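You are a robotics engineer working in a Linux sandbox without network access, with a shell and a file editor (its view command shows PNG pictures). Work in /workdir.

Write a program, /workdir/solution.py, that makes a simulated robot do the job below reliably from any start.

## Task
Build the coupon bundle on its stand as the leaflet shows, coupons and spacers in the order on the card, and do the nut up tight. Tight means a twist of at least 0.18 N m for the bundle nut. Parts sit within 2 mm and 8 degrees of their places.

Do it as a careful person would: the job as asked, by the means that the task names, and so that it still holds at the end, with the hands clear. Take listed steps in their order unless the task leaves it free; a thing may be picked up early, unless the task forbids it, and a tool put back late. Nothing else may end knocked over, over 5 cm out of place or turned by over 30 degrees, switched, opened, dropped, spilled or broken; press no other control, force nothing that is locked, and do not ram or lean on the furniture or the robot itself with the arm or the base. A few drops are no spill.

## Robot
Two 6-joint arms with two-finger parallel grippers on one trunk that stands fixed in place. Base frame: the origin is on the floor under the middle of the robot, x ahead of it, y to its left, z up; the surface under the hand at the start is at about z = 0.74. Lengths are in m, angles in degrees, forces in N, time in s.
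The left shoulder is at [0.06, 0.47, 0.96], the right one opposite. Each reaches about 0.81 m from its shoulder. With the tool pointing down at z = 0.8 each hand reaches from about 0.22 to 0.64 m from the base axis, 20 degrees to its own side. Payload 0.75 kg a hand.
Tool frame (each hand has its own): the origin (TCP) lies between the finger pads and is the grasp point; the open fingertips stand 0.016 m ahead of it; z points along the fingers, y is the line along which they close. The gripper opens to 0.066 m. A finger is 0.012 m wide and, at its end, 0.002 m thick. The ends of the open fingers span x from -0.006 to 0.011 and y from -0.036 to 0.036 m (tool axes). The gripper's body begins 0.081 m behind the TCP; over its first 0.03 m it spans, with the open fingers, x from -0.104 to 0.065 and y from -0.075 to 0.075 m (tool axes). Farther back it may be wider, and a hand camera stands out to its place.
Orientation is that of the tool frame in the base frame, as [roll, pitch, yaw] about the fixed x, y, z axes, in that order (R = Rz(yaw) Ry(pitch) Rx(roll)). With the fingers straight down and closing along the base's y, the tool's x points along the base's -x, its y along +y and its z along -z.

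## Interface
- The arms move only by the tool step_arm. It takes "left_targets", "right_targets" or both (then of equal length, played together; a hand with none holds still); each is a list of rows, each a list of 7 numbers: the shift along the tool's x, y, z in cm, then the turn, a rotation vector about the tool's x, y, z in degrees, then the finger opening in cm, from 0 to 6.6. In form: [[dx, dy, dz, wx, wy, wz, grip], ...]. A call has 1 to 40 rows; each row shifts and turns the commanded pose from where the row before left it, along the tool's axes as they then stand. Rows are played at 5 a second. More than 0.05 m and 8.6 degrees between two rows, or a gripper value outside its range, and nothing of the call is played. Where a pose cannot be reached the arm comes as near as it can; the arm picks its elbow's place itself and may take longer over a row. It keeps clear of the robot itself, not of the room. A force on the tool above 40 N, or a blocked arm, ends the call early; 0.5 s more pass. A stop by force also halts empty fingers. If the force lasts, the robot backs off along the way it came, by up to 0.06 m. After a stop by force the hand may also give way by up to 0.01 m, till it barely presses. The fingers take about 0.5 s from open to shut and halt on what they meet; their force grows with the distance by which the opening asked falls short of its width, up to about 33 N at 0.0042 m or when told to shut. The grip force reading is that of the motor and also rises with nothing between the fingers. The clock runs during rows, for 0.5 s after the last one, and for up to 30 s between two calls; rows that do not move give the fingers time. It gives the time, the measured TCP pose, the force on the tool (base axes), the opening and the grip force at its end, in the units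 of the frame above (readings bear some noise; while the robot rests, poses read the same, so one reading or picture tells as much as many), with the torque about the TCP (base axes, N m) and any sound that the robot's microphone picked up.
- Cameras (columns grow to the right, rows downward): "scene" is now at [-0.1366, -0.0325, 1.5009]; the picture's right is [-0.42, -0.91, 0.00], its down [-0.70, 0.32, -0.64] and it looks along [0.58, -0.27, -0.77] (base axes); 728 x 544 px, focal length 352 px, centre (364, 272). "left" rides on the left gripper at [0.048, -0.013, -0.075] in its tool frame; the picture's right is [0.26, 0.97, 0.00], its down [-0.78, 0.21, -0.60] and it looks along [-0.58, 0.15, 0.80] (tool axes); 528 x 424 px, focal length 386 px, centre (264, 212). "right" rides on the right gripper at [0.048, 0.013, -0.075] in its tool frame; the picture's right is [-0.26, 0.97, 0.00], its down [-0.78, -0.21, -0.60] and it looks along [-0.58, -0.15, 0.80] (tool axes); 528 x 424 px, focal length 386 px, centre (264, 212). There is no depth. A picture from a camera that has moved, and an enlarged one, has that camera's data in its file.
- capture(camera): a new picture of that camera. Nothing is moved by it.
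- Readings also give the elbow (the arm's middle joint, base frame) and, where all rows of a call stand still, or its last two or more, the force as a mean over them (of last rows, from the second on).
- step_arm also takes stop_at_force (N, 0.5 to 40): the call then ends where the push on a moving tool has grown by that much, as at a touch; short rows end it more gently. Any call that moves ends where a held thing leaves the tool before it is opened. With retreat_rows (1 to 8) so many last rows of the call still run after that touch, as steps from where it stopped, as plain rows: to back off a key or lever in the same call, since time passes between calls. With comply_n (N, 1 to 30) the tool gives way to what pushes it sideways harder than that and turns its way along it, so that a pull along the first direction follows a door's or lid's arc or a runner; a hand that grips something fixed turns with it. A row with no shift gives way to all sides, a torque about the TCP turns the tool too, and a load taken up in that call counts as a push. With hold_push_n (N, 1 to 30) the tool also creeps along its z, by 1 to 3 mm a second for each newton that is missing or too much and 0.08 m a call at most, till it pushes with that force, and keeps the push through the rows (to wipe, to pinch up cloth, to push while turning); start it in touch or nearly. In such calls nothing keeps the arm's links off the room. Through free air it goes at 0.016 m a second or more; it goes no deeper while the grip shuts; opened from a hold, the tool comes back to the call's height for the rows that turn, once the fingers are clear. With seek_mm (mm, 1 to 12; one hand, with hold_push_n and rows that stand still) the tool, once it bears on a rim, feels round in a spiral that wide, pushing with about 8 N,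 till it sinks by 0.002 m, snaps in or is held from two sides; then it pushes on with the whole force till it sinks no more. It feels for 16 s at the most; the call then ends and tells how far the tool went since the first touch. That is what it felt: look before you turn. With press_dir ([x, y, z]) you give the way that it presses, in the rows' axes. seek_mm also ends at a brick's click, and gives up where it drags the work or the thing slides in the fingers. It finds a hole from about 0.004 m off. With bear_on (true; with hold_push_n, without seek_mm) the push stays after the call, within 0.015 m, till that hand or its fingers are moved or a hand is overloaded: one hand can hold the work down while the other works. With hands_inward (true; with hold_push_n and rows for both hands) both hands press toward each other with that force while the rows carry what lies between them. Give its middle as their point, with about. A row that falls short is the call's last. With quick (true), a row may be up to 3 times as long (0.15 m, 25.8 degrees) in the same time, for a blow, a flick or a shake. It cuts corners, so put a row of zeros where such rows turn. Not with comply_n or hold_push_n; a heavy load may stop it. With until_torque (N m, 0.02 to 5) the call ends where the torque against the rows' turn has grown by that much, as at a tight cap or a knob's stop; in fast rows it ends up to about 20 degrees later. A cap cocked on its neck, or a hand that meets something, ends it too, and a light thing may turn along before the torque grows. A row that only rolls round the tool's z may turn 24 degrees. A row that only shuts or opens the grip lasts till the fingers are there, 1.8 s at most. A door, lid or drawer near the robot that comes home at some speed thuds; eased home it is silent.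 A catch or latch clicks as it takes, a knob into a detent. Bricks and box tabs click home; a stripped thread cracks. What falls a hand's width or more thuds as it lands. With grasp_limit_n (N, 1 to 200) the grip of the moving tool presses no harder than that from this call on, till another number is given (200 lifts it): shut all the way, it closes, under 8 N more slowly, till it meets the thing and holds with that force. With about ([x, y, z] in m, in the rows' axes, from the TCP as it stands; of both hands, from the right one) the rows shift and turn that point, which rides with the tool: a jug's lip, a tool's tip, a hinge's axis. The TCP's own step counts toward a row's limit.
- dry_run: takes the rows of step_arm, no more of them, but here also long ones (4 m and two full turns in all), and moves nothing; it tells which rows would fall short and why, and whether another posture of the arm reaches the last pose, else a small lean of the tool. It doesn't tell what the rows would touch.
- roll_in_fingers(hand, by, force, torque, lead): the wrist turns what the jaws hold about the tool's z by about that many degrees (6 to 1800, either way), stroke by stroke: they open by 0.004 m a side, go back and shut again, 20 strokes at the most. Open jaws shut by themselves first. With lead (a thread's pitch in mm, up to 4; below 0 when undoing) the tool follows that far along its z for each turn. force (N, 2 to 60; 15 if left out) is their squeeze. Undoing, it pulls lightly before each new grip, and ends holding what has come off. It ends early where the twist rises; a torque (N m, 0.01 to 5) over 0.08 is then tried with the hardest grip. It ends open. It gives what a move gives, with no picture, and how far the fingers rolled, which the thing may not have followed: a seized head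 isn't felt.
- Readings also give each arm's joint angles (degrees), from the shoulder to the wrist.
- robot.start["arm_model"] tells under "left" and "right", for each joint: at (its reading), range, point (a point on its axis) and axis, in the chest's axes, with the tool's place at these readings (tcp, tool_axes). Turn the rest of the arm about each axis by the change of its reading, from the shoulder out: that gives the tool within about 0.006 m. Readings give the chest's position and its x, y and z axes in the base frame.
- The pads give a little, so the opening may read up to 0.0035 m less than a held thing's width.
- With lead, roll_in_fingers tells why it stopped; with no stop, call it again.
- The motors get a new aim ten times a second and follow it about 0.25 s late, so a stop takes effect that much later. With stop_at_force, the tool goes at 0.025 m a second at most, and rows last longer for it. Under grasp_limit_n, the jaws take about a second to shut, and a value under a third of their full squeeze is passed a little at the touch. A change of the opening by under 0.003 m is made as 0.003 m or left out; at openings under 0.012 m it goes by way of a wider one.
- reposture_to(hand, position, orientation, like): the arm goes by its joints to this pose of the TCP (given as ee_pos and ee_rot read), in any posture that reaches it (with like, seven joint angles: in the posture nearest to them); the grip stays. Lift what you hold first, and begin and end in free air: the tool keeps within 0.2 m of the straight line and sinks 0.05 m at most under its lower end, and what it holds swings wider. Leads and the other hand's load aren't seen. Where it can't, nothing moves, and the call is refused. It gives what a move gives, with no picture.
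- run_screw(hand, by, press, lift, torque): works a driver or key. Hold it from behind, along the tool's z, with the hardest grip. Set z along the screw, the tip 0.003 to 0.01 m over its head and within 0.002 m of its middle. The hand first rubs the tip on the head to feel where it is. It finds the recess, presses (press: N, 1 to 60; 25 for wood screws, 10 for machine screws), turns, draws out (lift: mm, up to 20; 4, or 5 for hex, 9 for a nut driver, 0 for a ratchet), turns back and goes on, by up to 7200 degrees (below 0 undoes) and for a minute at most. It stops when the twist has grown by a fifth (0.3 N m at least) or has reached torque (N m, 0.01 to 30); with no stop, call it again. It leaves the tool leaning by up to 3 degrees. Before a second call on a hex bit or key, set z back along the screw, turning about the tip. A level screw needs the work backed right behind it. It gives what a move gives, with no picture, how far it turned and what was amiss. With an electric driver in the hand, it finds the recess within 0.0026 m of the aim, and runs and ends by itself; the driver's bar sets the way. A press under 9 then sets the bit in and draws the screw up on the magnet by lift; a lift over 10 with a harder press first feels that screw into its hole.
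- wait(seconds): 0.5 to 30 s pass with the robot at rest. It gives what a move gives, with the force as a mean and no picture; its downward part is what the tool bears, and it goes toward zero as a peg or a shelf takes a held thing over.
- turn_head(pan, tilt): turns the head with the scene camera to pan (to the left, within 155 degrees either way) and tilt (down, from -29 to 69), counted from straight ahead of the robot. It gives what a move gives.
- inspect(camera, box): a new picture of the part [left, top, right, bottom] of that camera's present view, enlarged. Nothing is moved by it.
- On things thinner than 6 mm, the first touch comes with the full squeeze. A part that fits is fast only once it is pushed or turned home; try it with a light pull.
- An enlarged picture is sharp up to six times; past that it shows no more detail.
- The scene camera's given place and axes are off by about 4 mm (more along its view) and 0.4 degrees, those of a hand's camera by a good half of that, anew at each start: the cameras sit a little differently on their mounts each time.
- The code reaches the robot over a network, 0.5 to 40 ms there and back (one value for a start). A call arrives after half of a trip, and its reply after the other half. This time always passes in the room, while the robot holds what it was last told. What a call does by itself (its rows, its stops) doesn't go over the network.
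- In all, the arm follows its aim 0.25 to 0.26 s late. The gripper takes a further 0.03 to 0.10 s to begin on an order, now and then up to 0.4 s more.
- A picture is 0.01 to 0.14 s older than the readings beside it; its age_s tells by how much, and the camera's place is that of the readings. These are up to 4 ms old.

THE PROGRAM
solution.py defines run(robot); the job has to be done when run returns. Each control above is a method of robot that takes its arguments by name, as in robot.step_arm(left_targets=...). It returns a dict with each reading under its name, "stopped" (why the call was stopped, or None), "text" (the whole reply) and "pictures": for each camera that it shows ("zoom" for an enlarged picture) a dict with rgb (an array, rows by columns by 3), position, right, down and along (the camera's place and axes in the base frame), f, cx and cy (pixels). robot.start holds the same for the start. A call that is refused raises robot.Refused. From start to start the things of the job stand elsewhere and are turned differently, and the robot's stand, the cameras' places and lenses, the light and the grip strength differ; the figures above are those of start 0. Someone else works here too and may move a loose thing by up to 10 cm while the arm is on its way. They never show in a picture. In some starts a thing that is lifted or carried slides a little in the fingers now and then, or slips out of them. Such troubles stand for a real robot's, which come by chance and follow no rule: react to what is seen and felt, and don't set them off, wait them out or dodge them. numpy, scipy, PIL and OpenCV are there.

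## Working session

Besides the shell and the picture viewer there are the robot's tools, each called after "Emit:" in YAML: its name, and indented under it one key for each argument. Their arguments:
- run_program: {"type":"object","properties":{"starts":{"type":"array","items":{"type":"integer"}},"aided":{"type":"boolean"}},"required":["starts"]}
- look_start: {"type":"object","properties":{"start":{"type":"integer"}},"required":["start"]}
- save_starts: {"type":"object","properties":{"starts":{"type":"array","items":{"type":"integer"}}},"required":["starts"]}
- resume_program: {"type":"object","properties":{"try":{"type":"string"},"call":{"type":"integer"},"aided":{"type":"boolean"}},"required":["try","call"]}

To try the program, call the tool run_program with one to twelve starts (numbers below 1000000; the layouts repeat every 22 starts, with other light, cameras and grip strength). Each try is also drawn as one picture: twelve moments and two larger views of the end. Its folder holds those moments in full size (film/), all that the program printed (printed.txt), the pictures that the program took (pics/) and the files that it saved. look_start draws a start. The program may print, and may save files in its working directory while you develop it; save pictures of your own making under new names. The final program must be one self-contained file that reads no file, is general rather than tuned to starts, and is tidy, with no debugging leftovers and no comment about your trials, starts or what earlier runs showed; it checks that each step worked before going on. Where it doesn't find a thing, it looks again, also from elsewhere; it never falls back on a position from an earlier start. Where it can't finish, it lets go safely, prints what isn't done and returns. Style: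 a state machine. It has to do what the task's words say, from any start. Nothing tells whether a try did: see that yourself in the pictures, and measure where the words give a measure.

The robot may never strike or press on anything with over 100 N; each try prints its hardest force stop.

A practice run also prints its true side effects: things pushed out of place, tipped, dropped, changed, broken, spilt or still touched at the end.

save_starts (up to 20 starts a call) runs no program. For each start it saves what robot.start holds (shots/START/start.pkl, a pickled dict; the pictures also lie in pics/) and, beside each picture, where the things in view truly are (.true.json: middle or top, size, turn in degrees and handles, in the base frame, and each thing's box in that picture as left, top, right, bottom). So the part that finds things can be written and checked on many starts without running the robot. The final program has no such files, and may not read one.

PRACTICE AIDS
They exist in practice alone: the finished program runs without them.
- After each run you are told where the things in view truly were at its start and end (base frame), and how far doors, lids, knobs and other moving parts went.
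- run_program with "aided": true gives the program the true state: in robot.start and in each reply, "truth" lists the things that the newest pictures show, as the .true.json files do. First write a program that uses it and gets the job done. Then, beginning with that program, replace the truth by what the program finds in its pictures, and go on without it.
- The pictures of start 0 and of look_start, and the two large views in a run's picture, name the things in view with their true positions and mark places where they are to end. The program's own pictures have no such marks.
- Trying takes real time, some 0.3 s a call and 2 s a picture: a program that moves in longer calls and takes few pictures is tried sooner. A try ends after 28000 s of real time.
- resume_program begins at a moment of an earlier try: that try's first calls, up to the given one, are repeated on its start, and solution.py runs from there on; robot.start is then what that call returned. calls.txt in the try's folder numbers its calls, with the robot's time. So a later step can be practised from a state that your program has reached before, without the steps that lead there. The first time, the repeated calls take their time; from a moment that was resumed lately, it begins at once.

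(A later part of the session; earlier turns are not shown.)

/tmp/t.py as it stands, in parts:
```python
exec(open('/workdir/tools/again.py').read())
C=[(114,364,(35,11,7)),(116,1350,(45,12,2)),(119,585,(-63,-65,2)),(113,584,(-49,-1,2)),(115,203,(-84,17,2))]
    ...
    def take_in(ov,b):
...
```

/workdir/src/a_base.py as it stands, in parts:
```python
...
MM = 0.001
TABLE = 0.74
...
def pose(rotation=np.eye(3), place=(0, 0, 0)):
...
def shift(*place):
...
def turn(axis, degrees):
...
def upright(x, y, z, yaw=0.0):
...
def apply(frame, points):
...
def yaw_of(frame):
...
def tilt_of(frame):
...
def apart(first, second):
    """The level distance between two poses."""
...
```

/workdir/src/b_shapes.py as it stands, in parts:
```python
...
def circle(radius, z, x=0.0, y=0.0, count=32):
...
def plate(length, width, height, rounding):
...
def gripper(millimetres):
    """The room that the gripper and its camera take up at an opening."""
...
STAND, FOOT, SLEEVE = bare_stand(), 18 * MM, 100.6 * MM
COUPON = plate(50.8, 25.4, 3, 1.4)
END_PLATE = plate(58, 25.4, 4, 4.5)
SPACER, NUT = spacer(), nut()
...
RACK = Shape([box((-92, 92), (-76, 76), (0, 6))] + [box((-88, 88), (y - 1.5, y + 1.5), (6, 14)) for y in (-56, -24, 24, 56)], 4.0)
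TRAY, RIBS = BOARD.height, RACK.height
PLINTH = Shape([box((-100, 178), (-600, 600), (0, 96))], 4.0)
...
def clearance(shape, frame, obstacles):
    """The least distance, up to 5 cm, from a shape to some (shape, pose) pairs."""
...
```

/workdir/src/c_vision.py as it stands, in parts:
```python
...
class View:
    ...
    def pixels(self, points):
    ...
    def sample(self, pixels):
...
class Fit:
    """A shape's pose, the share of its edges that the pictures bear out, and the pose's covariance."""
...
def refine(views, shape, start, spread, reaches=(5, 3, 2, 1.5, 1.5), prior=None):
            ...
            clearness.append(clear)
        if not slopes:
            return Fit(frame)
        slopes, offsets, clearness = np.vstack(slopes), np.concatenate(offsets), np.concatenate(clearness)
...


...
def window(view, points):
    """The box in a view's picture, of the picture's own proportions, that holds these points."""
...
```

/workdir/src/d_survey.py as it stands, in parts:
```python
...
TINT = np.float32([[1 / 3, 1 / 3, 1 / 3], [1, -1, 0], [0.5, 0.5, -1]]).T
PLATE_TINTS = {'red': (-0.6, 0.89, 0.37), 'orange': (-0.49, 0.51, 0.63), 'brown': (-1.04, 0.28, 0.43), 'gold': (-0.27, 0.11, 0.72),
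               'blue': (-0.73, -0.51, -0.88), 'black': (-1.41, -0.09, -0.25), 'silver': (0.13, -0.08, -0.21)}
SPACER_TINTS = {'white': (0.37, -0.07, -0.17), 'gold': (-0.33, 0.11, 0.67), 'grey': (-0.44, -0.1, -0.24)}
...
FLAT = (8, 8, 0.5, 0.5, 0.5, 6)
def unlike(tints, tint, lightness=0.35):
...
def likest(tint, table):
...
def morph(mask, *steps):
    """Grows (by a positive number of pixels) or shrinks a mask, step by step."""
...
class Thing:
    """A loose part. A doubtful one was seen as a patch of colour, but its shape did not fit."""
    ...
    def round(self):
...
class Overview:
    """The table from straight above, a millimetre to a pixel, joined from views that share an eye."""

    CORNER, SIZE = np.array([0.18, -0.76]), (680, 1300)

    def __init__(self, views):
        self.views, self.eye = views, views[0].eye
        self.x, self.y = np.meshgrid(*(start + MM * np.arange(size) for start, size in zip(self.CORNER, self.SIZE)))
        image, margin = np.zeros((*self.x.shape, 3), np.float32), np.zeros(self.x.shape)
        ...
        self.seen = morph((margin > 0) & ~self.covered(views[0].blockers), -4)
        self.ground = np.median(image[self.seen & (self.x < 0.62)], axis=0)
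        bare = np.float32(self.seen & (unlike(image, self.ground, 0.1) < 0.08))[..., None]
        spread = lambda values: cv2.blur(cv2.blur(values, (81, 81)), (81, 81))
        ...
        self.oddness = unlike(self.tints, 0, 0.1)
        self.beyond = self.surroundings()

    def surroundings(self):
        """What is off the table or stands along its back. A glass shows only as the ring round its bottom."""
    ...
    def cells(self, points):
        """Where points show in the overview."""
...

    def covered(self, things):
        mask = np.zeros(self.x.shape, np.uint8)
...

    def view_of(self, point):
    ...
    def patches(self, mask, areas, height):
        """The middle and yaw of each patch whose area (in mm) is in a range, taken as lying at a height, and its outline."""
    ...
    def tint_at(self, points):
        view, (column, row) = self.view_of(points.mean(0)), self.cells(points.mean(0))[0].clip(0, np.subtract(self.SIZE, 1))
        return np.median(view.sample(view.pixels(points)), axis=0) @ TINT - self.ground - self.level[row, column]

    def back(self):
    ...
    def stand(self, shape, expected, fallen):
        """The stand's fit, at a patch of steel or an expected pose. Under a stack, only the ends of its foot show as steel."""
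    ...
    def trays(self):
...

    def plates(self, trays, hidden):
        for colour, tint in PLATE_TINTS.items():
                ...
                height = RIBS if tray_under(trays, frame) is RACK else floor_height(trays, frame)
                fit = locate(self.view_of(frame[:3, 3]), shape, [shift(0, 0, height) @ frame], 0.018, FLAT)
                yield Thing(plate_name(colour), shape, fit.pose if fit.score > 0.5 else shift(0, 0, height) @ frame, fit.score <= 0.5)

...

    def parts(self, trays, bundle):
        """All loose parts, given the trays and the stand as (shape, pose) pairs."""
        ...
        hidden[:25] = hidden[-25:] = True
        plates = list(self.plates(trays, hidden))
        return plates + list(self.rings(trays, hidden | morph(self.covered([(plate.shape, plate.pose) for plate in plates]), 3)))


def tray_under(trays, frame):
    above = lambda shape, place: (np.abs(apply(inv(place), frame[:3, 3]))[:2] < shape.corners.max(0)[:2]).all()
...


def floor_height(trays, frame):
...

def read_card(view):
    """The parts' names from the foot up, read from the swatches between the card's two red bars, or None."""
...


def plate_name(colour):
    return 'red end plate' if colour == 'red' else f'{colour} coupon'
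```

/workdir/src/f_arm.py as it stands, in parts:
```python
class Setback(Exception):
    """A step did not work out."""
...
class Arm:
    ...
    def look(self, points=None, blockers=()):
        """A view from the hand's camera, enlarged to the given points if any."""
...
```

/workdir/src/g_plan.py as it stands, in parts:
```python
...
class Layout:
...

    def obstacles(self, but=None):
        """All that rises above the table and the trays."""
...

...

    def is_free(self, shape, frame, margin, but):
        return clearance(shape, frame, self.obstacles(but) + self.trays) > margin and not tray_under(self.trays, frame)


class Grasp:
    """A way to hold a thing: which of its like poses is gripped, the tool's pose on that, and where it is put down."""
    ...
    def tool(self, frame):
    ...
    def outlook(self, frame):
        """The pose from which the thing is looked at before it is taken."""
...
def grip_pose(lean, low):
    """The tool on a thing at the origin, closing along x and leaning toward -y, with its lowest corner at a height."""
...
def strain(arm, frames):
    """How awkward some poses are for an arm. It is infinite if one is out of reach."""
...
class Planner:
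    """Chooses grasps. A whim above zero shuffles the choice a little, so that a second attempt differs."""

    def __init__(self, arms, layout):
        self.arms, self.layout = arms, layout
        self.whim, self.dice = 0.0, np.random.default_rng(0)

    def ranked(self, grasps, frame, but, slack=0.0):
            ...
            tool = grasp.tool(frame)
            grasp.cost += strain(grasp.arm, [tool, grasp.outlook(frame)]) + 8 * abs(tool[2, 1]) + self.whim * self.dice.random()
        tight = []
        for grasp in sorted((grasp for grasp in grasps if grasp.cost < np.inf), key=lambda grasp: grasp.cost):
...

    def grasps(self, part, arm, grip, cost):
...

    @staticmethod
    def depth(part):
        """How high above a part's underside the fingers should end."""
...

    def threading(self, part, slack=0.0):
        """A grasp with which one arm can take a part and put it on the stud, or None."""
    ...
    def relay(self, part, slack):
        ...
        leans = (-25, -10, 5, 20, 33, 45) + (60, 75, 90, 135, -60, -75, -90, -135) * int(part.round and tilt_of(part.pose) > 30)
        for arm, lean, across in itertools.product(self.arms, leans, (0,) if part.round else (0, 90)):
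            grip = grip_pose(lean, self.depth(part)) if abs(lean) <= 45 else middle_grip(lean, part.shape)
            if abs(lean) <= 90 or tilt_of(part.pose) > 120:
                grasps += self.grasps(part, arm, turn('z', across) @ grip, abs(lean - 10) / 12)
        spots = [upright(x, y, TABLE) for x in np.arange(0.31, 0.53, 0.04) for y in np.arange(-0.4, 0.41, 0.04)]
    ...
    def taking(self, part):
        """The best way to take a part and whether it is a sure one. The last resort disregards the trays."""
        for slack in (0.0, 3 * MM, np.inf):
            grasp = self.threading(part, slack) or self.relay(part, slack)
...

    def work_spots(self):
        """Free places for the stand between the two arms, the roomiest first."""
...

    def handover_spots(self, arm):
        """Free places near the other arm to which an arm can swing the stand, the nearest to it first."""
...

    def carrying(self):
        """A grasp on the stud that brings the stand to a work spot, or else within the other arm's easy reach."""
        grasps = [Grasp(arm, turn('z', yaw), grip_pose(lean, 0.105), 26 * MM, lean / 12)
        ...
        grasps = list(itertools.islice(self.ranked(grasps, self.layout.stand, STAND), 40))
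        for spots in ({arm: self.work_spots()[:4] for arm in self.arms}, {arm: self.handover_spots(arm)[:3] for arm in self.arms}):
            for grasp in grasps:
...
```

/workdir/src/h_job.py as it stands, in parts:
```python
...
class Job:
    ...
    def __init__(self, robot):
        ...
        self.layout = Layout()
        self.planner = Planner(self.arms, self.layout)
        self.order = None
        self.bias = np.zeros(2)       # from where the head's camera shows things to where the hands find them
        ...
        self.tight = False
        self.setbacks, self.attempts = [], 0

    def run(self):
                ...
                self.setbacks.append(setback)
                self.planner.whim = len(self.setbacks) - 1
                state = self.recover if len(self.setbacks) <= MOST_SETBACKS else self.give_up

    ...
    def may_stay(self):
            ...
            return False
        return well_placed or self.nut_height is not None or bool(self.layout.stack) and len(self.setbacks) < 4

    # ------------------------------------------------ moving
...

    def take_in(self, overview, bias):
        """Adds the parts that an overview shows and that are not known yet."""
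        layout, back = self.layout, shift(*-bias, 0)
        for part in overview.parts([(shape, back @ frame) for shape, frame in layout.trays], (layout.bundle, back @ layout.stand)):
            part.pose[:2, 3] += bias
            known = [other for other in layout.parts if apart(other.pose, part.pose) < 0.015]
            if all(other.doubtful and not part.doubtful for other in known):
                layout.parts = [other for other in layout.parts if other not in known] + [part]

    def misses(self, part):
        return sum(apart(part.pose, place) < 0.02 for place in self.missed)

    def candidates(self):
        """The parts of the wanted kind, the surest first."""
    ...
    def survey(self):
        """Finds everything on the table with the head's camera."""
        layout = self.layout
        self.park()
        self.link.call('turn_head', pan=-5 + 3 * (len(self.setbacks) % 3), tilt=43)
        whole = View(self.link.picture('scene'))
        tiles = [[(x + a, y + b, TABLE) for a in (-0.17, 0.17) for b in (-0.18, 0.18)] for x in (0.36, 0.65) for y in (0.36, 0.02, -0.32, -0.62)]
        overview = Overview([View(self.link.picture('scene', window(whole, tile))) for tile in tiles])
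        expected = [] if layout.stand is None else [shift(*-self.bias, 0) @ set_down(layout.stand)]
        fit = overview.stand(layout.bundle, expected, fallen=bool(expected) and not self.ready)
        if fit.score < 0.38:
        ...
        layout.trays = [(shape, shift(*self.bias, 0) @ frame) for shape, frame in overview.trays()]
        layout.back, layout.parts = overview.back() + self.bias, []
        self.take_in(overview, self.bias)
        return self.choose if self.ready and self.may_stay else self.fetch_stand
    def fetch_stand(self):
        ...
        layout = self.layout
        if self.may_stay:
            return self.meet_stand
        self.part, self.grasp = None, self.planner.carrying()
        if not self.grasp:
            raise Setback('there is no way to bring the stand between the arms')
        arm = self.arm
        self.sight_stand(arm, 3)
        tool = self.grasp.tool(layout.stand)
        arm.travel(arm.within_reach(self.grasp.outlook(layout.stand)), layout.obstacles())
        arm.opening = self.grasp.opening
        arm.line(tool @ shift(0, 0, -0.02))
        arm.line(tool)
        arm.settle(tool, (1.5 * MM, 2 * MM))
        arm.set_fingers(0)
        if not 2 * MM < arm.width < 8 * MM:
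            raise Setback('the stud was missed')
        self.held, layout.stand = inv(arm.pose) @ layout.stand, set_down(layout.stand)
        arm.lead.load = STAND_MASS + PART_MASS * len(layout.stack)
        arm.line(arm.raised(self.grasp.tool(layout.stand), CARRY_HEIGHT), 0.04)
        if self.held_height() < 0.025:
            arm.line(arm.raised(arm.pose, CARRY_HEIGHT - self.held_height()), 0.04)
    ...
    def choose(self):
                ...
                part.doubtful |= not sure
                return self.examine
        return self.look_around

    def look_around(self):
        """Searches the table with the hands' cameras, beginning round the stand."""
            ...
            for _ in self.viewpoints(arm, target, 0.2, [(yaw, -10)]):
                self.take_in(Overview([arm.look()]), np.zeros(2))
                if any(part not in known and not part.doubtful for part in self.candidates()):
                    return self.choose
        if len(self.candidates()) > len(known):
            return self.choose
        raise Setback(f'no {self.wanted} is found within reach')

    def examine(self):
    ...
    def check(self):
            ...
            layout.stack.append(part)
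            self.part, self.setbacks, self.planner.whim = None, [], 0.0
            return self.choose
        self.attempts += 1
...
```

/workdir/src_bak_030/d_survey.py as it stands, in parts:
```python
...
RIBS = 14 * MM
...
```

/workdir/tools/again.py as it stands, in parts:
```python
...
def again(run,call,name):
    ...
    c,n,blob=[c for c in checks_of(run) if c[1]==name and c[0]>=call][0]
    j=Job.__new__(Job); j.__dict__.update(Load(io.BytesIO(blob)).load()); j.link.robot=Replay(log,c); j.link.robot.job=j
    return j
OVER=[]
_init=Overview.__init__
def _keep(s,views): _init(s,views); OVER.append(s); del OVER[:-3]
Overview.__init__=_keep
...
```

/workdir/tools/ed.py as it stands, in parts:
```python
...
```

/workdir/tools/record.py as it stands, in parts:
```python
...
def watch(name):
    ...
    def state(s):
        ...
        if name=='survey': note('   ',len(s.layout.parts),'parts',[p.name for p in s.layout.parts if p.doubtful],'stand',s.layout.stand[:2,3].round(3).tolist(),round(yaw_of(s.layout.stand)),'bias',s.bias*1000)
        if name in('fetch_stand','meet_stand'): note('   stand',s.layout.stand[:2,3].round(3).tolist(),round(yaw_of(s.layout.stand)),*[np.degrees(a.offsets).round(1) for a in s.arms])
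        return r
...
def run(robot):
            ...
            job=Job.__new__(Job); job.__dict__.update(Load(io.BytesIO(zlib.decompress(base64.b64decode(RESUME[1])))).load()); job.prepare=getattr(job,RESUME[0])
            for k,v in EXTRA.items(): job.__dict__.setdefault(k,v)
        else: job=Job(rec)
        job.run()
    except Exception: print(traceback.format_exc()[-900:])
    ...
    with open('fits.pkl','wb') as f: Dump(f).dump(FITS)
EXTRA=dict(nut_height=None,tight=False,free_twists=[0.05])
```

View /workdir/view/a.png

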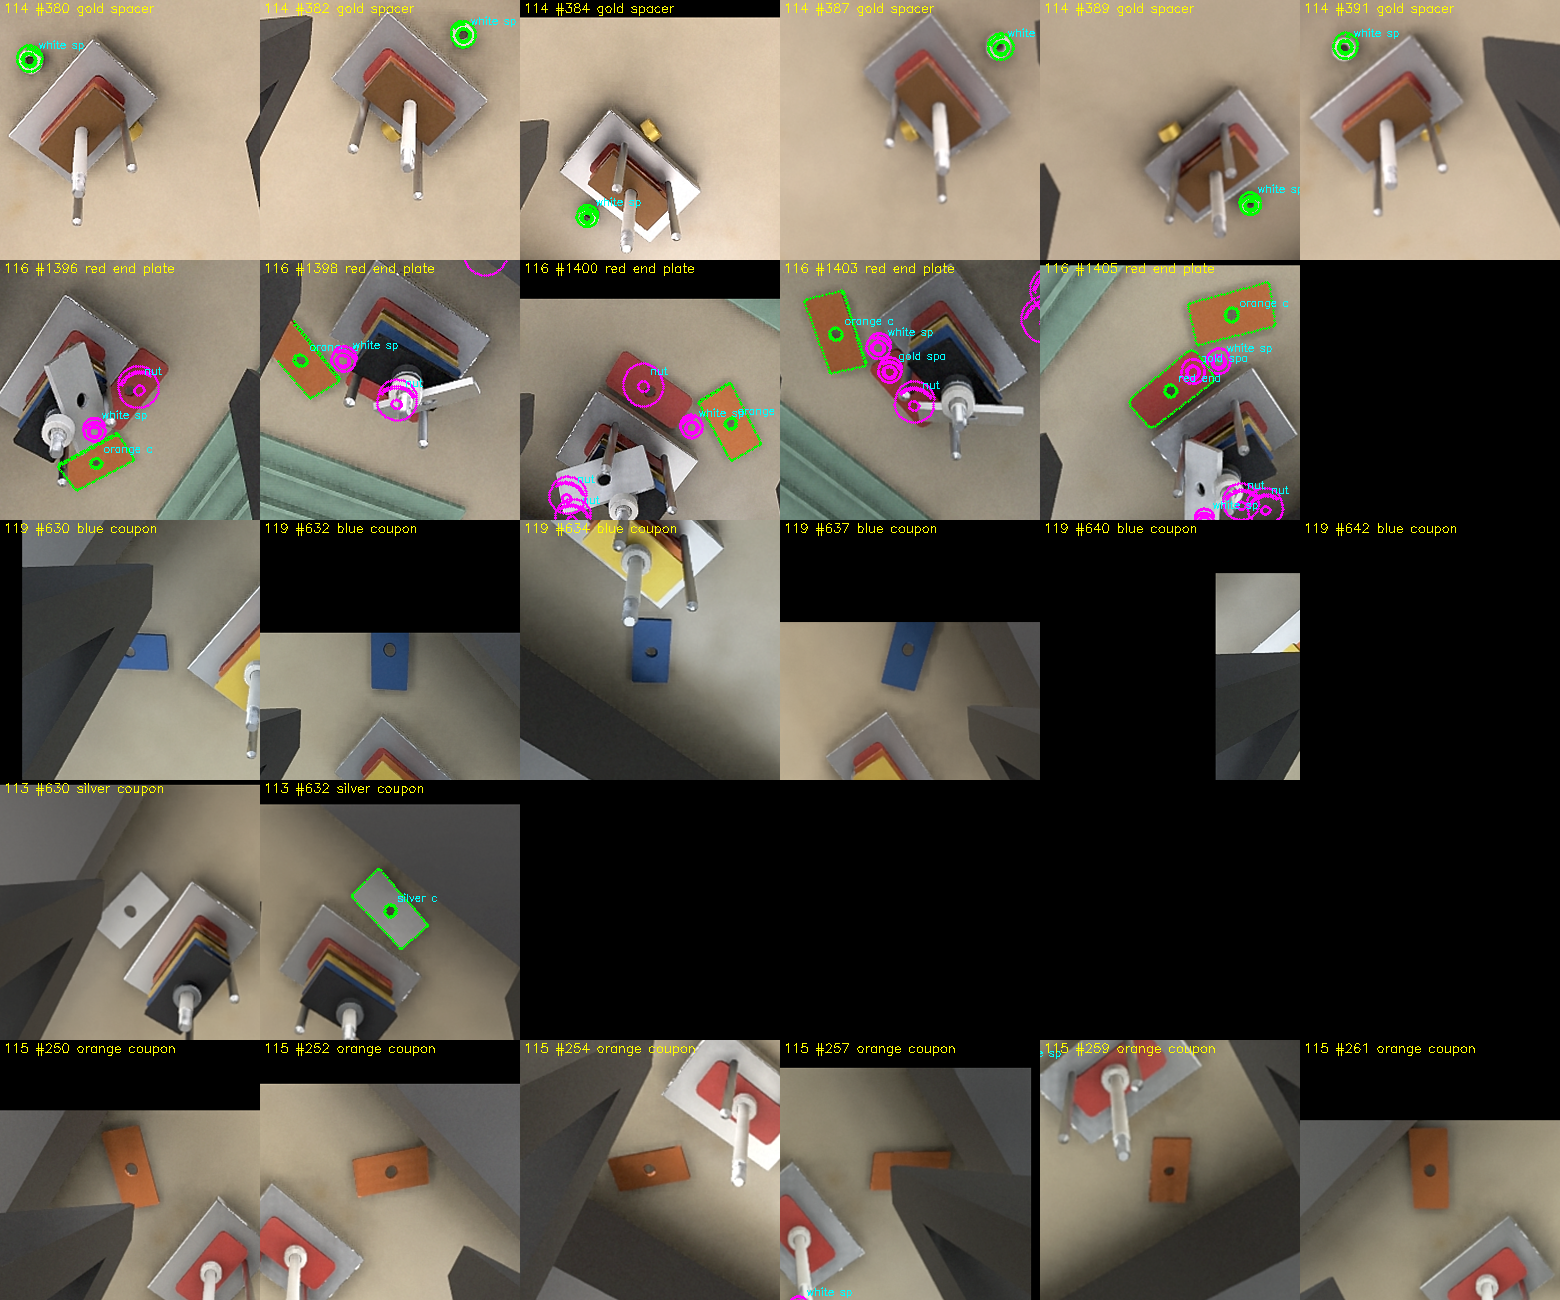

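```bash
cd /workdir; cat > /tmp/e.py <<'E'
exec(open('/workdir/tools/ed.py').read())
# ---- overview
sub('d_survey.py','''    """The table from straight above, a millimetre to a pixel, joined from views that share an eye."""

    CORNER, SIZE = np.array([0.18, -0.76]), (680, 1300)

    def __init__(self, views):''','''    """The table from straight above, a millimetre to a pixel, joined from views that share an eye and show the whole or a bit of it."""

    CORNER, SIZE = np.array([0.17, -0.76]), (690, 1300)

    def __init__(self, views, whole):''')
sub('d_survey.py',"        self.ground = np.median(image[self.seen & (self.x < 0.62)], axis=0)\n","""        near = self.seen & (self.x < 0.62)
        self.ground = np.median(image[near if near.any() else margin >= 0], axis=0)
""")
sub('d_survey.py',"        self.beyond = self.surroundings()\n","        self.beyond = self.surroundings() if whole else ~self.seen\n")
sub('d_survey.py','''        view, (column, row) = self.view_of(points.mean(0)), self.cells(points.mean(0))[0].clip(0, np.subtract(self.SIZE, 1))
        return np.median(view.sample(view.pixels(points)), axis=0) @ TINT - self.ground - self.level[row, column]
''','''        view = self.view_of(points.mean(0))
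        return np.median(view.sample(view.pixels(points)), axis=0) @ TINT - self.ground - self.level[self.cell(points.mean(0))]
''')
sub('d_survey.py','''    def covered(self, things):''','''    def cell(self, point):
        return tuple(self.cells(point)[0].clip(0, np.subtract(self.SIZE, 1))[::-1])

    def covered(self, things):''')
sub('d_survey.py',"""                fit = locate(self.view_of(frame[:3, 3]), shape, [shift(0, 0, height) @ frame], 0.018, FLAT)
""","""                fit = locate(self.view_of(frame[:3, 3]), shape, [shift(0, 0, height) @ frame @ turn('z', yaw) for yaw in (0, 90)], 0.018, FLAT)
""")
between('d_survey.py','    def parts(self, trays, bundle):','        plates = list(','''    def hidden(self, bundle):
        """Where no part could be made out, given the stand as a (shape, pose) pair."""
        hidden = morph(self.beyond | self.covered([bundle]), 3)
        hidden[:25] = hidden[-25:] = True
        return hidden

    def parts(self, trays, hidden):
''')
# ---- layout
between('g_plan.py','    def obstacles(self, but=None):','    def is_free(','''    def loose(self, but):
        return [(part.shape, part.pose) for part in self.parts if part is not but]

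    def firm(self, but):
        return [(PLINTH, shift(0, 0, TABLE))] + ([] if but is STAND or self.stand is None else [(self.bundle, self.stand)])

    def obstacles(self, but=None):
        """All that rises above the table and the trays."""
        return self.loose(but) + self.firm(but)

    def in_front(self, points, margin):
        """Whether points keep a margin from the things along the back of the table."""
        x, y, z = np.transpose(points)
        return np.all(x < np.interp(y, self.back[:, 1], self.back[:, 0]) + 0.1 * (z - TABLE) - margin)

    def has_room(self, tool, opening, margin, but, slack=0.0):
        """Whether the gripper keeps a margin from all but one thing, or less by a slack from parts and trays. It may come right down on these."""
        hand = gripper(round(opening / MM))
        points = apply(tool, hand.skeleton)
        return (points[:, 2].min() > TABLE - 2 * MM and self.in_front(points, margin)
                and clearance(hand, tool, self.firm(but)) > margin
                and clearance(hand, shift(0, 0, margin) @ tool, self.trays) > margin - slack - 0.1 * MM
                and clearance(hand, tool, self.loose(but)) > margin - slack)

''')
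sub('g_plan.py','''    """Chooses grasps. A whim above zero shuffles the choice a little, so that a second attempt differs."""

    def __init__(self, arms, layout):
        self.arms, self.layout = arms, layout
        self.whim, self.dice = 0.0, np.random.default_rng(0)
''','''    """Chooses grasps. Repeated setbacks shuffle the choice a little, so that the next attempt differs."""

    def __init__(self, arms, layout, setbacks):
        self.arms, self.layout, self.setbacks = arms, layout, setbacks
        self.dice = np.random.default_rng(0)
''')
sub('g_plan.py',"""            grasp.cost += strain(grasp.arm, [tool, grasp.outlook(frame)]) + 8 * abs(tool[2, 1]) + self.whim * self.dice.random()
""","""            grasp.cost += strain(grasp.arm, [tool, grasp.outlook(frame)]) + 8 * abs(tool[2, 1]) + len(self.setbacks[1:]) * self.dice.random()
""")
between('g_plan.py','    @staticmethod\n    def depth(part):','    def threading(','''    def depth(self, part):
        """How high above a part's underside the fingers should end. After a setback, a plate may lie on another one."""
        if part.round:
            return 4 * MM if part.shape is NUT or tilt_of(part.pose) > 10 else MM
        return -3 * MM if part.pose[2, 3] > TABLE + RIBS - 4 * MM and not self.setbacks else 0.3 * MM

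''')
sub('g_plan.py',"""        for arm, lean, across in itertools.product(self.arms, leans, (0,) if part.round else (0, 90)):
""","""        spots_on_part = [np.eye(4)] + [shift(x * MM, 0, 0) @ turn('z', 90) for x in (0, -15, 15) if not part.round]
        for arm, lean, where in itertools.product(self.arms, leans, spots_on_part):
""")
sub('g_plan.py',"turn('z', across) @ grip, abs(lean - 10) / 12)","where @ grip, abs(lean - 10) / 12 + 100 * abs(where[0, 3]))")
sub('g_plan.py','''The last resort disregards the trays."""
        for slack in (0.0, 3 * MM, np.inf):''','''The last resort disregards trays and other parts."""
        for slack in (0.0, 3 * MM, 7 * MM, np.inf):''')
between('g_plan.py','    def work_spots(self):','    def handover_spots','''    def work_spots(self, shunned, width):
        """Free places for the stand within a width of the middle between the arms, those far from some poses first."""
        spots = [upright(x, y, TABLE, -90) for x in (0.255, 0.27, 0.29, 0.31, 0.33) for y in np.arange(-width, width + MM, 0.02)]
        room = lambda spot: min([apart(frame, spot) for frame in shunned] + [0.15])
        spots.sort(key=lambda spot: 0.5 * abs(spot[1, 3]) + 0.3 * abs(spot[0, 3] - 0.3) - room(spot))
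        return [spot for spot in spots if self.layout.is_free(STAND, spot, 0.015, STAND)]

''')
sub('g_plan.py','''    def carrying(self):
        """A grasp on the stud that brings the stand to a work spot, or else within the other arm's easy reach."""''','''    def carrying(self, goals):
        """A grasp on the stud that brings the stand to one of some spots, or else within the other arm's easy reach."""''')
sub('g_plan.py',"{arm: self.work_spots()[:4] for arm in self.arms}","dict.fromkeys(self.arms, goals[:4])")
# ---- job
sub('h_job.py',"""        self.planner = Planner(self.arms, self.layout)
""","""        self.setbacks = []            # since a part was last put on the stand
        self.planner = Planner(self.arms, self.layout, self.setbacks)
""")
sub('h_job.py',"        self.setbacks, self.attempts = [], 0\n","        self.attempts = self.shifts = 0\n")
sub('h_job.py',"                self.planner.whim = len(self.setbacks) - 1\n","")
sub('h_job.py',"            self.part, self.setbacks, self.planner.whim = None, [], 0.0\n","            self.part, self.shifts = None, 0\n            self.setbacks.clear()\n")
sub('h_job.py',"        return well_placed or self.nut_height is not None or bool(self.layout.stack) and len(self.setbacks) < 4\n","        return well_placed or self.nut_height is not None or bool(self.layout.stack or self.shifts) and len(self.setbacks) < 6\n")
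between('h_job.py','    def take_in(self, overview, bias):','    def misses(','''    def take_in(self, overview, bias):
        """Adds the parts that an overview shows and that are not known yet. An overview of the whole replaces all that it could show."""
        layout, back = self.layout, shift(*-bias, 0)
        hidden = overview.hidden((layout.bundle, back @ layout.stand))
        if overview.whole:
            layout.parts = [part for part in layout.parts if not part.doubtful and hidden[overview.cell(apply(back, part.pose[:3, 3]))]]
        for part in overview.parts([(shape, back @ frame) for shape, frame in layout.trays], hidden):
            part.pose[:2, 3] += bias
            known = [other for other in layout.parts if apart(other.pose, part.pose) < 0.015]
            if layout.in_front(part.pose[:3, 3], 0) and all(other.doubtful and not part.doubtful for other in known):
                layout.parts = [other for other in layout.parts if other not in known] + [part]

''')
sub('d_survey.py',"        self.views, self.eye = views, views[0].eye\n","        self.views, self.eye, self.whole = views, views[0].eye, whole\n")
sub('h_job.py',"window(whole, tile))) for tile in tiles])","window(whole, tile))) for tile in tiles], whole=True)")
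sub('h_job.py',"        layout.back, layout.parts = overview.back() + self.bias, []\n","        layout.back = overview.back() + self.bias\n")
sub('h_job.py',"self.take_in(Overview([arm.look()]), np.zeros(2))","self.take_in(Overview([arm.look(blockers=layout.firm(STAND))], whole=False), np.zeros(2))")
sub('h_job.py','''        layout = self.layout
        if self.may_stay:
            return self.meet_stand
        self.part, self.grasp = None, self.planner.carrying()
        if not self.grasp:
            raise Setback('there is no way to bring the stand between the arms')
        arm = self.arm
''','''        if self.may_stay:
            return self.meet_stand
        self.grasp = self.planner.carrying(self.planner.work_spots([part.pose for part in self.layout.parts], 0.06))
        return self.move_stand

    def make_room(self):
        """Moves the stand aside, since it may hide the wanted part or be in the hand's way."""
        self.shifts += 1
        if self.shifts > 2:
            raise Setback(f'no {self.wanted} is found within reach')
        shunned = [self.layout.stand] + [part.pose for part in self.candidates()]
        self.grasp = self.planner.carrying(self.planner.work_spots(shunned, 0.14))
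        return self.move_stand

    def move_stand(self):
        self.part = None
        if not self.grasp:
            raise Setback('there is no way to move the stand')
        arm, layout = self.arm, self.layout
''')
sub('h_job.py','''                return self.examine
        return self.look_around
''','''                return self.examine
        blocked = any(not part.doubtful and apart(part.pose, self.layout.stand) < 0.13 for part in self.candidates())
        return self.make_room if blocked else self.look_around
''')
sub('h_job.py','''        if len(self.candidates()) > len(known):
            return self.choose
        raise Setback(f'no {self.wanted} is found within reach')
''','''        return self.choose if len(self.candidates()) > len(known) else self.make_room
''')
sub('tools/again.py',"def _keep(s,views): _init(s,views);","def _keep(s,views,whole): _init(s,views,whole);")
sub('tools/again.py',"j.link.robot.job=j\n","j.link.robot.job=j; j.planner.setbacks=j.setbacks; j.__dict__.setdefault('shifts',0)\n")
sub('tools/record.py',"            for k,v in EXTRA.items(): job.__dict__.setdefault(k,v)\n","            for k,v in EXTRA.items(): job.__dict__.setdefault(k,v)\n            job.planner.setbacks=job.setbacks\n")
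sub('tools/record.py',"EXTRA=dict(","EXTRA=dict(shifts=0,")
sub('tools/record.py',"if name in('fetch_stand','meet_stand')","if name in('move_stand','meet_stand')")
E
python3 /tmp/e.py && python3 /tmp/t.py
```

```text
<bound method Job.choose of <__main__.Job object at 0x7f2a3a874980>>
False gold spacer [0.486 0.262 0.746] tilt 0 left False lean 14 tool tilt 14 cost 1.7 3.7 s
<bound method Job.choose of <__main__.Job object at 0x7f2a37a08550>>
False red end plate [0.295 0.015 0.74 ] tilt 0 left False lean 10 tool tilt 10 cost 2.5 1.6 s
119 End() [6]
<bound method Job.choose of <__main__.Job object at 0x7f2a3a873490>>
False silver coupon [ 0.207 -0.004  0.74 ] NONE 2.3
<bound method Job.choose of <__main__.Job object at 0x7f2a3a873bb0>>
False orange coupon [0.201 0.013 0.74 ] NONE 2.2
```

View /workdir/view/a.png

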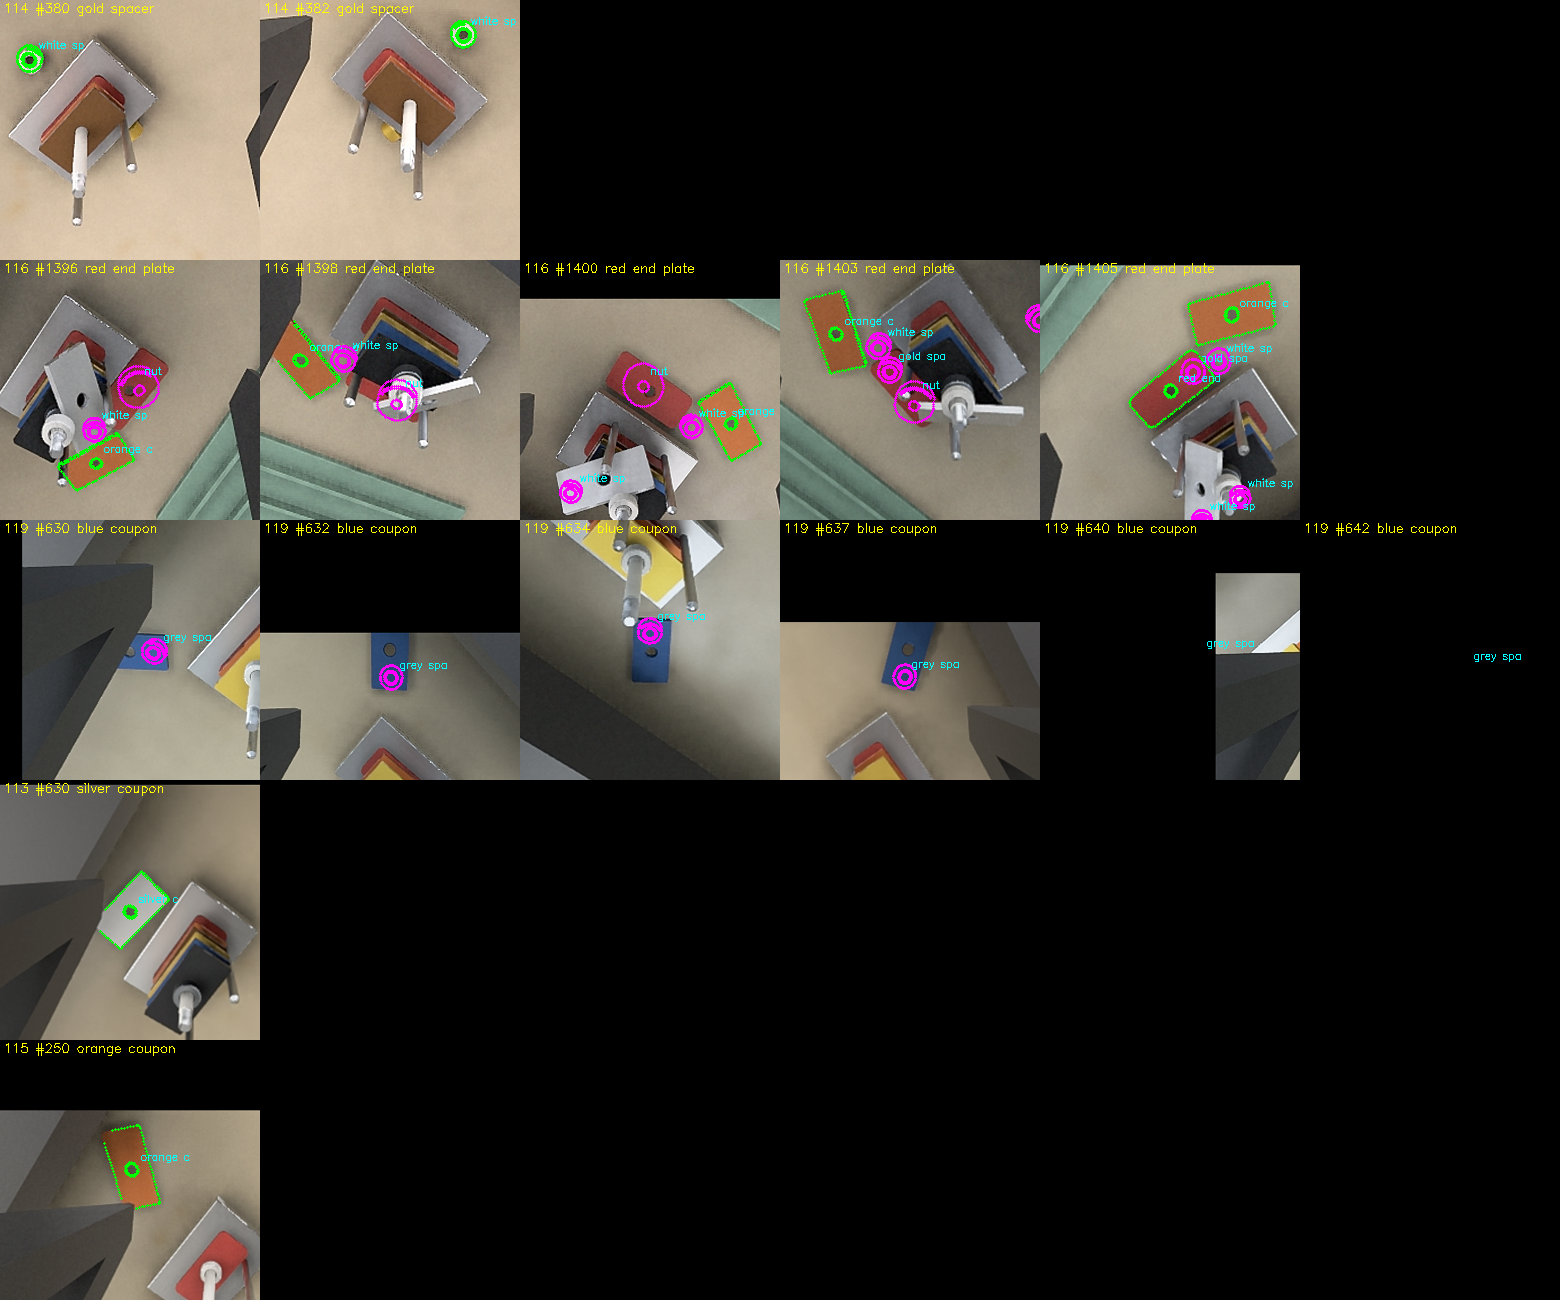

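```bash
cd /workdir; cp -r src /tmp/src_before_others; cat > /tmp/e.py <<'E'
exec(open('/workdir/tools/ed.py').read())
between('d_survey.py','    def plates(self, trays, hidden):','    def hidden(self, bundle):','''    def fit_part(self, shape, frame, trays):
        """The fit of a part that lies level at a patch, on the table or on a tray."""
        if shape in (SPACER, NUT):
            guesses = [shift(0, 0, height) @ frame for height in {0, floor_height(trays, frame)}]
            return locate(self.view_of(frame[:3, 3]), shape, guesses, 0.01, FLAT)
        guesses = [shift(0, 0, plate_height(trays, frame)) @ frame @ turn('z', yaw) for yaw in (0, 90)]
        return locate(self.view_of(frame[:3, 3]), shape, guesses, 0.018, FLAT)

    def plates(self, trays, hidden):
        for colour, tint in PLATE_TINTS.items():
            mask = morph((unlike(self.tints, tint) < 0.14) & ~hidden, 2, -5, 3)
            for frame, _ in self.patches(mask, (600, 2400), RIBS):
                fit = self.fit_part(plate_shape(colour), frame, trays)
                frame = fit.pose if fit.score > 0.5 else shift(0, 0, plate_height(trays, frame)) @ frame
                yield Thing(plate_name(colour), plate_shape(colour), frame, fit.score <= 0.5)

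    def others(self, trays, hidden):
        """The spacers, the nut and any plate in odd light, from the patches that nothing else explains."""
        plain = (self.oddness < 0.1) | hidden
        for shape, frame in trays:
            area = self.covered([(shape, frame)])
            usual = np.median(self.tints[area & ~hidden], axis=0) if (area & ~hidden).any() else np.zeros(3)
            alike = (unlike(self.tints, usual, 0) < 0.2) & ((shape is RACK) | (self.tints[..., 0] < usual[0] + 0.12))
            plain |= alike & morph(area, 10)
        for frame, outline in self.patches(morph(~plain, 5, -10, 5), (60, 2400), TRAY):
            area, tints = cv2.contourArea(outline), self.tints[cv2.fillPoly(np.zeros(plain.shape, np.uint8), [outline], 1) > 0]
            colour = likest(np.median(tints, axis=0), PLATE_TINTS)
            sizes = {SPACER: area < 700, NUT: 200 < area < 1400, plate_shape(colour): area > 500}
            fits = {shape: self.fit_part(shape, frame, trays) for shape, plausible in sizes.items() if plausible}
            shape = max(fits, key=lambda shape: fits[shape].score)
            doubtful = fits[shape].score <= 0.5
            if doubtful:
                shape = SPACER if area < 520 else NUT if area < 1000 else plate_shape(colour)
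                tint = np.median(tints[tints[:, 0] >= np.percentile(tints[:, 0], 60)], axis=0)
            else:
                frame, tint = fits[shape].pose, self.tint_at(apply(fits[shape].pose, circle(5.8, shape.height / MM)))
            name = {SPACER: f'{likest(tint, SPACER_TINTS)} spacer', NUT: 'nut'}.get(shape, plate_name(colour))
            height = floor_height(trays, frame) if shape in (SPACER, NUT) else plate_height(trays, frame)
            yield Thing(name, shape, upright(*frame[:2, 3], TABLE + height, yaw_of(frame)), doubtful)

''')
between('d_survey.py','    def hidden(self, bundle):','def tray_under','''    def hidden(self, things):
        """Where no part could be made out, with some (shape, pose) pairs in the way."""
        hidden = morph(self.beyond | self.covered(things), 3)
        hidden[:25] = hidden[-25:] = True
        return hidden

    def parts(self, trays, hidden):
        plates = list(self.plates(trays, hidden))
        return plates + list(self.others(trays, hidden | morph(self.covered([(plate.shape, plate.pose) for plate in plates]), 3)))


''')
sub('d_survey.py','''def read_card(view):''','''def plate_height(trays, frame):
    return tray_under(trays, frame).height if tray_under(trays, frame) else 0.0


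def read_card(view):''')
sub('d_survey.py','''def plate_name(colour):''','''def plate_shape(colour):
    return END_PLATE if colour == 'red' else COUPON


def plate_name(colour):''')
between('h_job.py','    def take_in(self, overview, bias):','    def misses(','''    def take_in(self, overview):
        """Notes the parts that the head's camera shows. Known ones stay only where it cannot see."""
        layout, back = self.layout, shift(*-self.bias, 0)
        hidden = overview.hidden([(layout.bundle, back @ layout.stand)])
        parts = overview.parts([(shape, back @ frame) for shape, frame in layout.trays], hidden)
        for part in parts:
            part.pose[:2, 3] += self.bias
        unseen = [part for part in layout.parts if not part.doubtful and hidden[overview.cell(apply(back, part.pose[:3, 3]))]]
        layout.parts = unseen + [part for part in parts if all(apart(part.pose, other.pose) > 0.015 for other in unseen)]

    def spot_wanted(self, arm):
        """Notes any new part of the wanted kind that a hand's camera shows."""
        layout = self.layout
        overview = Overview([arm.look(blockers=layout.firm(STAND))], whole=False)
        hidden = overview.hidden([(layout.bundle, layout.stand)] + [(part.shape, part.pose) for part in layout.parts if not part.doubtful])
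        for part in overview.parts(layout.trays, hidden):
            known = [other for other in layout.parts if apart(other.pose, part.pose) < 0.015 and (other.doubtful or other.name == part.name)]
            news = all(other.doubtful and (not part.doubtful or other.name != part.name) for other in known)
            if part.name == self.wanted and news and layout.in_front(part.pose[:3, 3], 0):
                layout.parts = [other for other in layout.parts if other not in known] + [part]

''')
sub('h_job.py',"self.take_in(overview, self.bias)","self.take_in(overview)")
sub('h_job.py',"self.take_in(Overview([arm.look(blockers=layout.firm(STAND))], whole=False), np.zeros(2))","self.spot_wanted(arm)")
sub('d_survey.py',"        self.views, self.eye, self.whole = views, views[0].eye, whole\n","        self.views, self.eye = views, views[0].eye\n")
sub('c_vision.py',"        if not slopes:\n            return Fit(frame)","        if not slopes:\n            return Fit(frame)")
E
python3 /tmp/e.py; cat > /tmp/t.py <<'E'
exec(open('/workdir/tools/again.py').read())
C=[(114,364,(35,11,7)),(116,1350,(45,12,2)),(119,585,(-63,-65,2)),(113,584,(-49,-1,2)),(115,203,(-84,17,2)),(110,438,(-91,16,2)),(112,661,(-118,21,2)),(110,649,(-69,13,2)),(115,959,(-3,-49,4)),(116,242,(0,0,0)),(115,1185,(-78,55,2)),(119,259,(142,80,18))]
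for s,c,d in C:
    j=again(f'031_start{s}',c,'look_around'); st=j.layout.stand[:2,3].copy(); p=np.r_[st,TABLE]+np.array(d)*MM
    take=j.spot_wanted; n=[0]
    def spot(arm): take(arm); n[0]+=1
    j.spot_wanted=spot
    try: r=j.look_around().__name__
    except (Setback,End) as e: r=repr(e)
    print('--',s,c,j.wanted,p,r,n)
    for q in j.candidates(): print('doubtful'*q.doubtful,end=' '); tell(j,q)
    if j.choose().__name__=='make_room':
        j.make_room(); g=j.grasp
        print('   room',st,g and (g.arm.side,g.goal[:2,3]))
        if g:
            j.layout.stand=g.goal
            for q in j.candidates(): print('   ',end=''); tell(j,q)
E
python3 /tmp/t.py
```

```text
-- 114 364 gold spacer [0.333 0.012 0.747] make_room [14]
-- 116 1350 red end plate [0.295 0.015 0.742] choose [1]Traceback (most recent call last):
  File "/tmp/t.py", line 11, in <module>
    for q in j.candidates(): print('doubtful'*q.doubtful,end=' '); tell(j,q)
                                   ~~~~~~~~~~^~~~~~~~~~~
TypeError: can't multiply sequence by non-int of type 'numpy.bool'
```

```bash
cd /workdir; sed -i "s/'doubtful'\*q.doubtful/'doubtful'*int(q.doubtful)/" /tmp/t.py; python3 /tmp/t.py
```

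```text
-- 114 364 gold spacer [0.333 0.012 0.747] make_room [14]
-- 116 1350 red end plate [0.295 0.015 0.742] choose [1]
 red end plate [0.295 0.015 0.74 ] tilt 0 left True lean 20 tool tilt 20 cost 4.2 0.1 s
-- 119 585 blue coupon [0.215 0.004 0.742] choose [2]
 blue coupon [0.215 0.004 0.74 ] NONE 2.3
   room [0.278 0.069] ('left', array([ 0.33, -0.06]))
   blue coupon [0.215 0.004 0.74 ] tilt 0 left True lean 0 tool tilt 45 cost 5.3 goal [0.31 0.12 0.74] 0 tool 45 0.5 s
-- 113 584 silver coupon [ 0.206 -0.003  0.742] choose [1]
 silver coupon [ 0.207 -0.004  0.74 ] NONE 2.4
   room [ 0.255 -0.002] ('right', array([0.33, 0.12]))
   silver coupon [ 0.207 -0.004  0.74 ] tilt 0 left True lean 20 tool tilt 20 cost 4.0 0.1 s
-- 115 203 orange coupon [0.201 0.012 0.742] choose [1]
 orange coupon [0.201 0.013 0.74 ] NONE 2.3
   room [ 0.285 -0.005] None
-- 110 438 gold coupon [0.178 0.019 0.742] make_room [14]
-- 112 661 silver coupon [0.172 0.021 0.742] choose [13]
doubtful silver coupon [0.286 0.292 0.74 ] tilt 0 left True lean 10 tool tilt 10 cost 1.2 0.1 s
-- 110 649 blue coupon [0.2   0.016 0.742] choose [1]
 blue coupon [0.201 0.015 0.74 ] NONE 2.0
   room [0.269 0.003] None
-- 115 959 grey spacer [ 0.282 -0.053  0.744] make_room [14]
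 grey spacer [ 0.282 -0.053  0.74 ] NONE 9.2
   room [ 0.285 -0.004] ('right', array([0.252, 0.01 ]))
   grey spacer [ 0.282 -0.053  0.74 ] tilt 0 right True lean 14 tool tilt 14 cost 2.4 0.5 s
-- 116 242 brown coupon [0.25  0.002 0.74 ] make_room [14]
-- 115 1185 silver coupon [0.207 0.05  0.742] choose [1]
 silver coupon [0.208 0.05  0.74 ] NONE 2.0
   room [ 0.285 -0.005] None
-- 119 259 brown coupon [0.419 0.148 0.758] make_room [12]
 brown coupon [0.422 0.147 0.754] tilt 1 left False lean 0 tool tilt 26 cost 4.8 goal [0.35 0.24 0.74] 0 tool 25 1.1 s
```

```bash
cd /workdir; cat > /tmp/t2.py <<'E'
exec(open('/workdir/tools/again.py').read())
for s,c in [(115,203),(110,649),(114,364)]:
    j=again(f'031_start{s}',c,'look_around'); j.look_around(); P=j.planner
    sh=[j.layout.stand]+[p.pose for p in j.candidates()]
    spots=P.work_spots(sh,.14)
    grasps = [Grasp(arm, turn('z', yaw), grip_pose(lean, 0.105), 26 * MM, lean / 12) for arm, lean, yaw in itertools.product(j.arms, (0, 12, 22, 30, 38, 45), range(0, 360, 15))]
    G=list(itertools.islice(P.ranked(grasps,j.layout.stand,STAND),40)); print(s,j.layout.stand[:2,3],len(G))
    for sp in spots[:16]: print(sp[:2,3],[(g.arm.side[0],round(g.cost,1)) for g in G if P.can_carry(g,sp)][:4])
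E
python3 /tmp/t2.py
```

```text
115 [ 0.285 -0.005] 40
[0.31 0.14] []
[0.29 0.14] []
[0.33 0.14] []
[0.27 0.14] []
[0.31 0.12] []
[ 0.31 -0.14] []
[0.33 0.12] []
[ 0.33 -0.14] []
[0.29 0.12] []
[ 0.29 -0.14] []
[0.27 0.12] []
[ 0.27 -0.14] []
[ 0.255 -0.14 ] []
[ 0.31 -0.12] []
[ 0.33 -0.12] []
[0.255 0.14 ] []
110 [0.269 0.003] 40
[ 0.31 -0.14] []
[ 0.29 -0.14] []
[ 0.33 -0.14] []
[0.33 0.14] []
[0.31 0.14] []
[ 0.33 -0.12] []
[ 0.31 -0.12] []
[0.29 0.14] []
[ 0.27 -0.14] []
[0.33 0.12] []
[ 0.29 -0.12] []
[0.31 0.12] []
[ 0.33 -0.1 ] []
[ 0.255 -0.14 ] []
[0.27 0.14] []
[ 0.31 -0.1 ] []
114 [0.298 0.001] 40
[ 0.31 -0.14] []
[ 0.29 -0.14] []
[0.31 0.14] []
[0.29 0.14] []
[ 0.33 -0.14] []
[ 0.27 -0.14] []
[0.33 0.14] []
[ 0.255 -0.14 ] []
[0.27 0.14] []
[0.255 0.14 ] []
[ 0.31 -0.12] []
[ 0.29 -0.12] []
[0.31 0.12] []
[0.29 0.12] []
[ 0.33 -0.12] []
[ 0.27 -0.12] []
```

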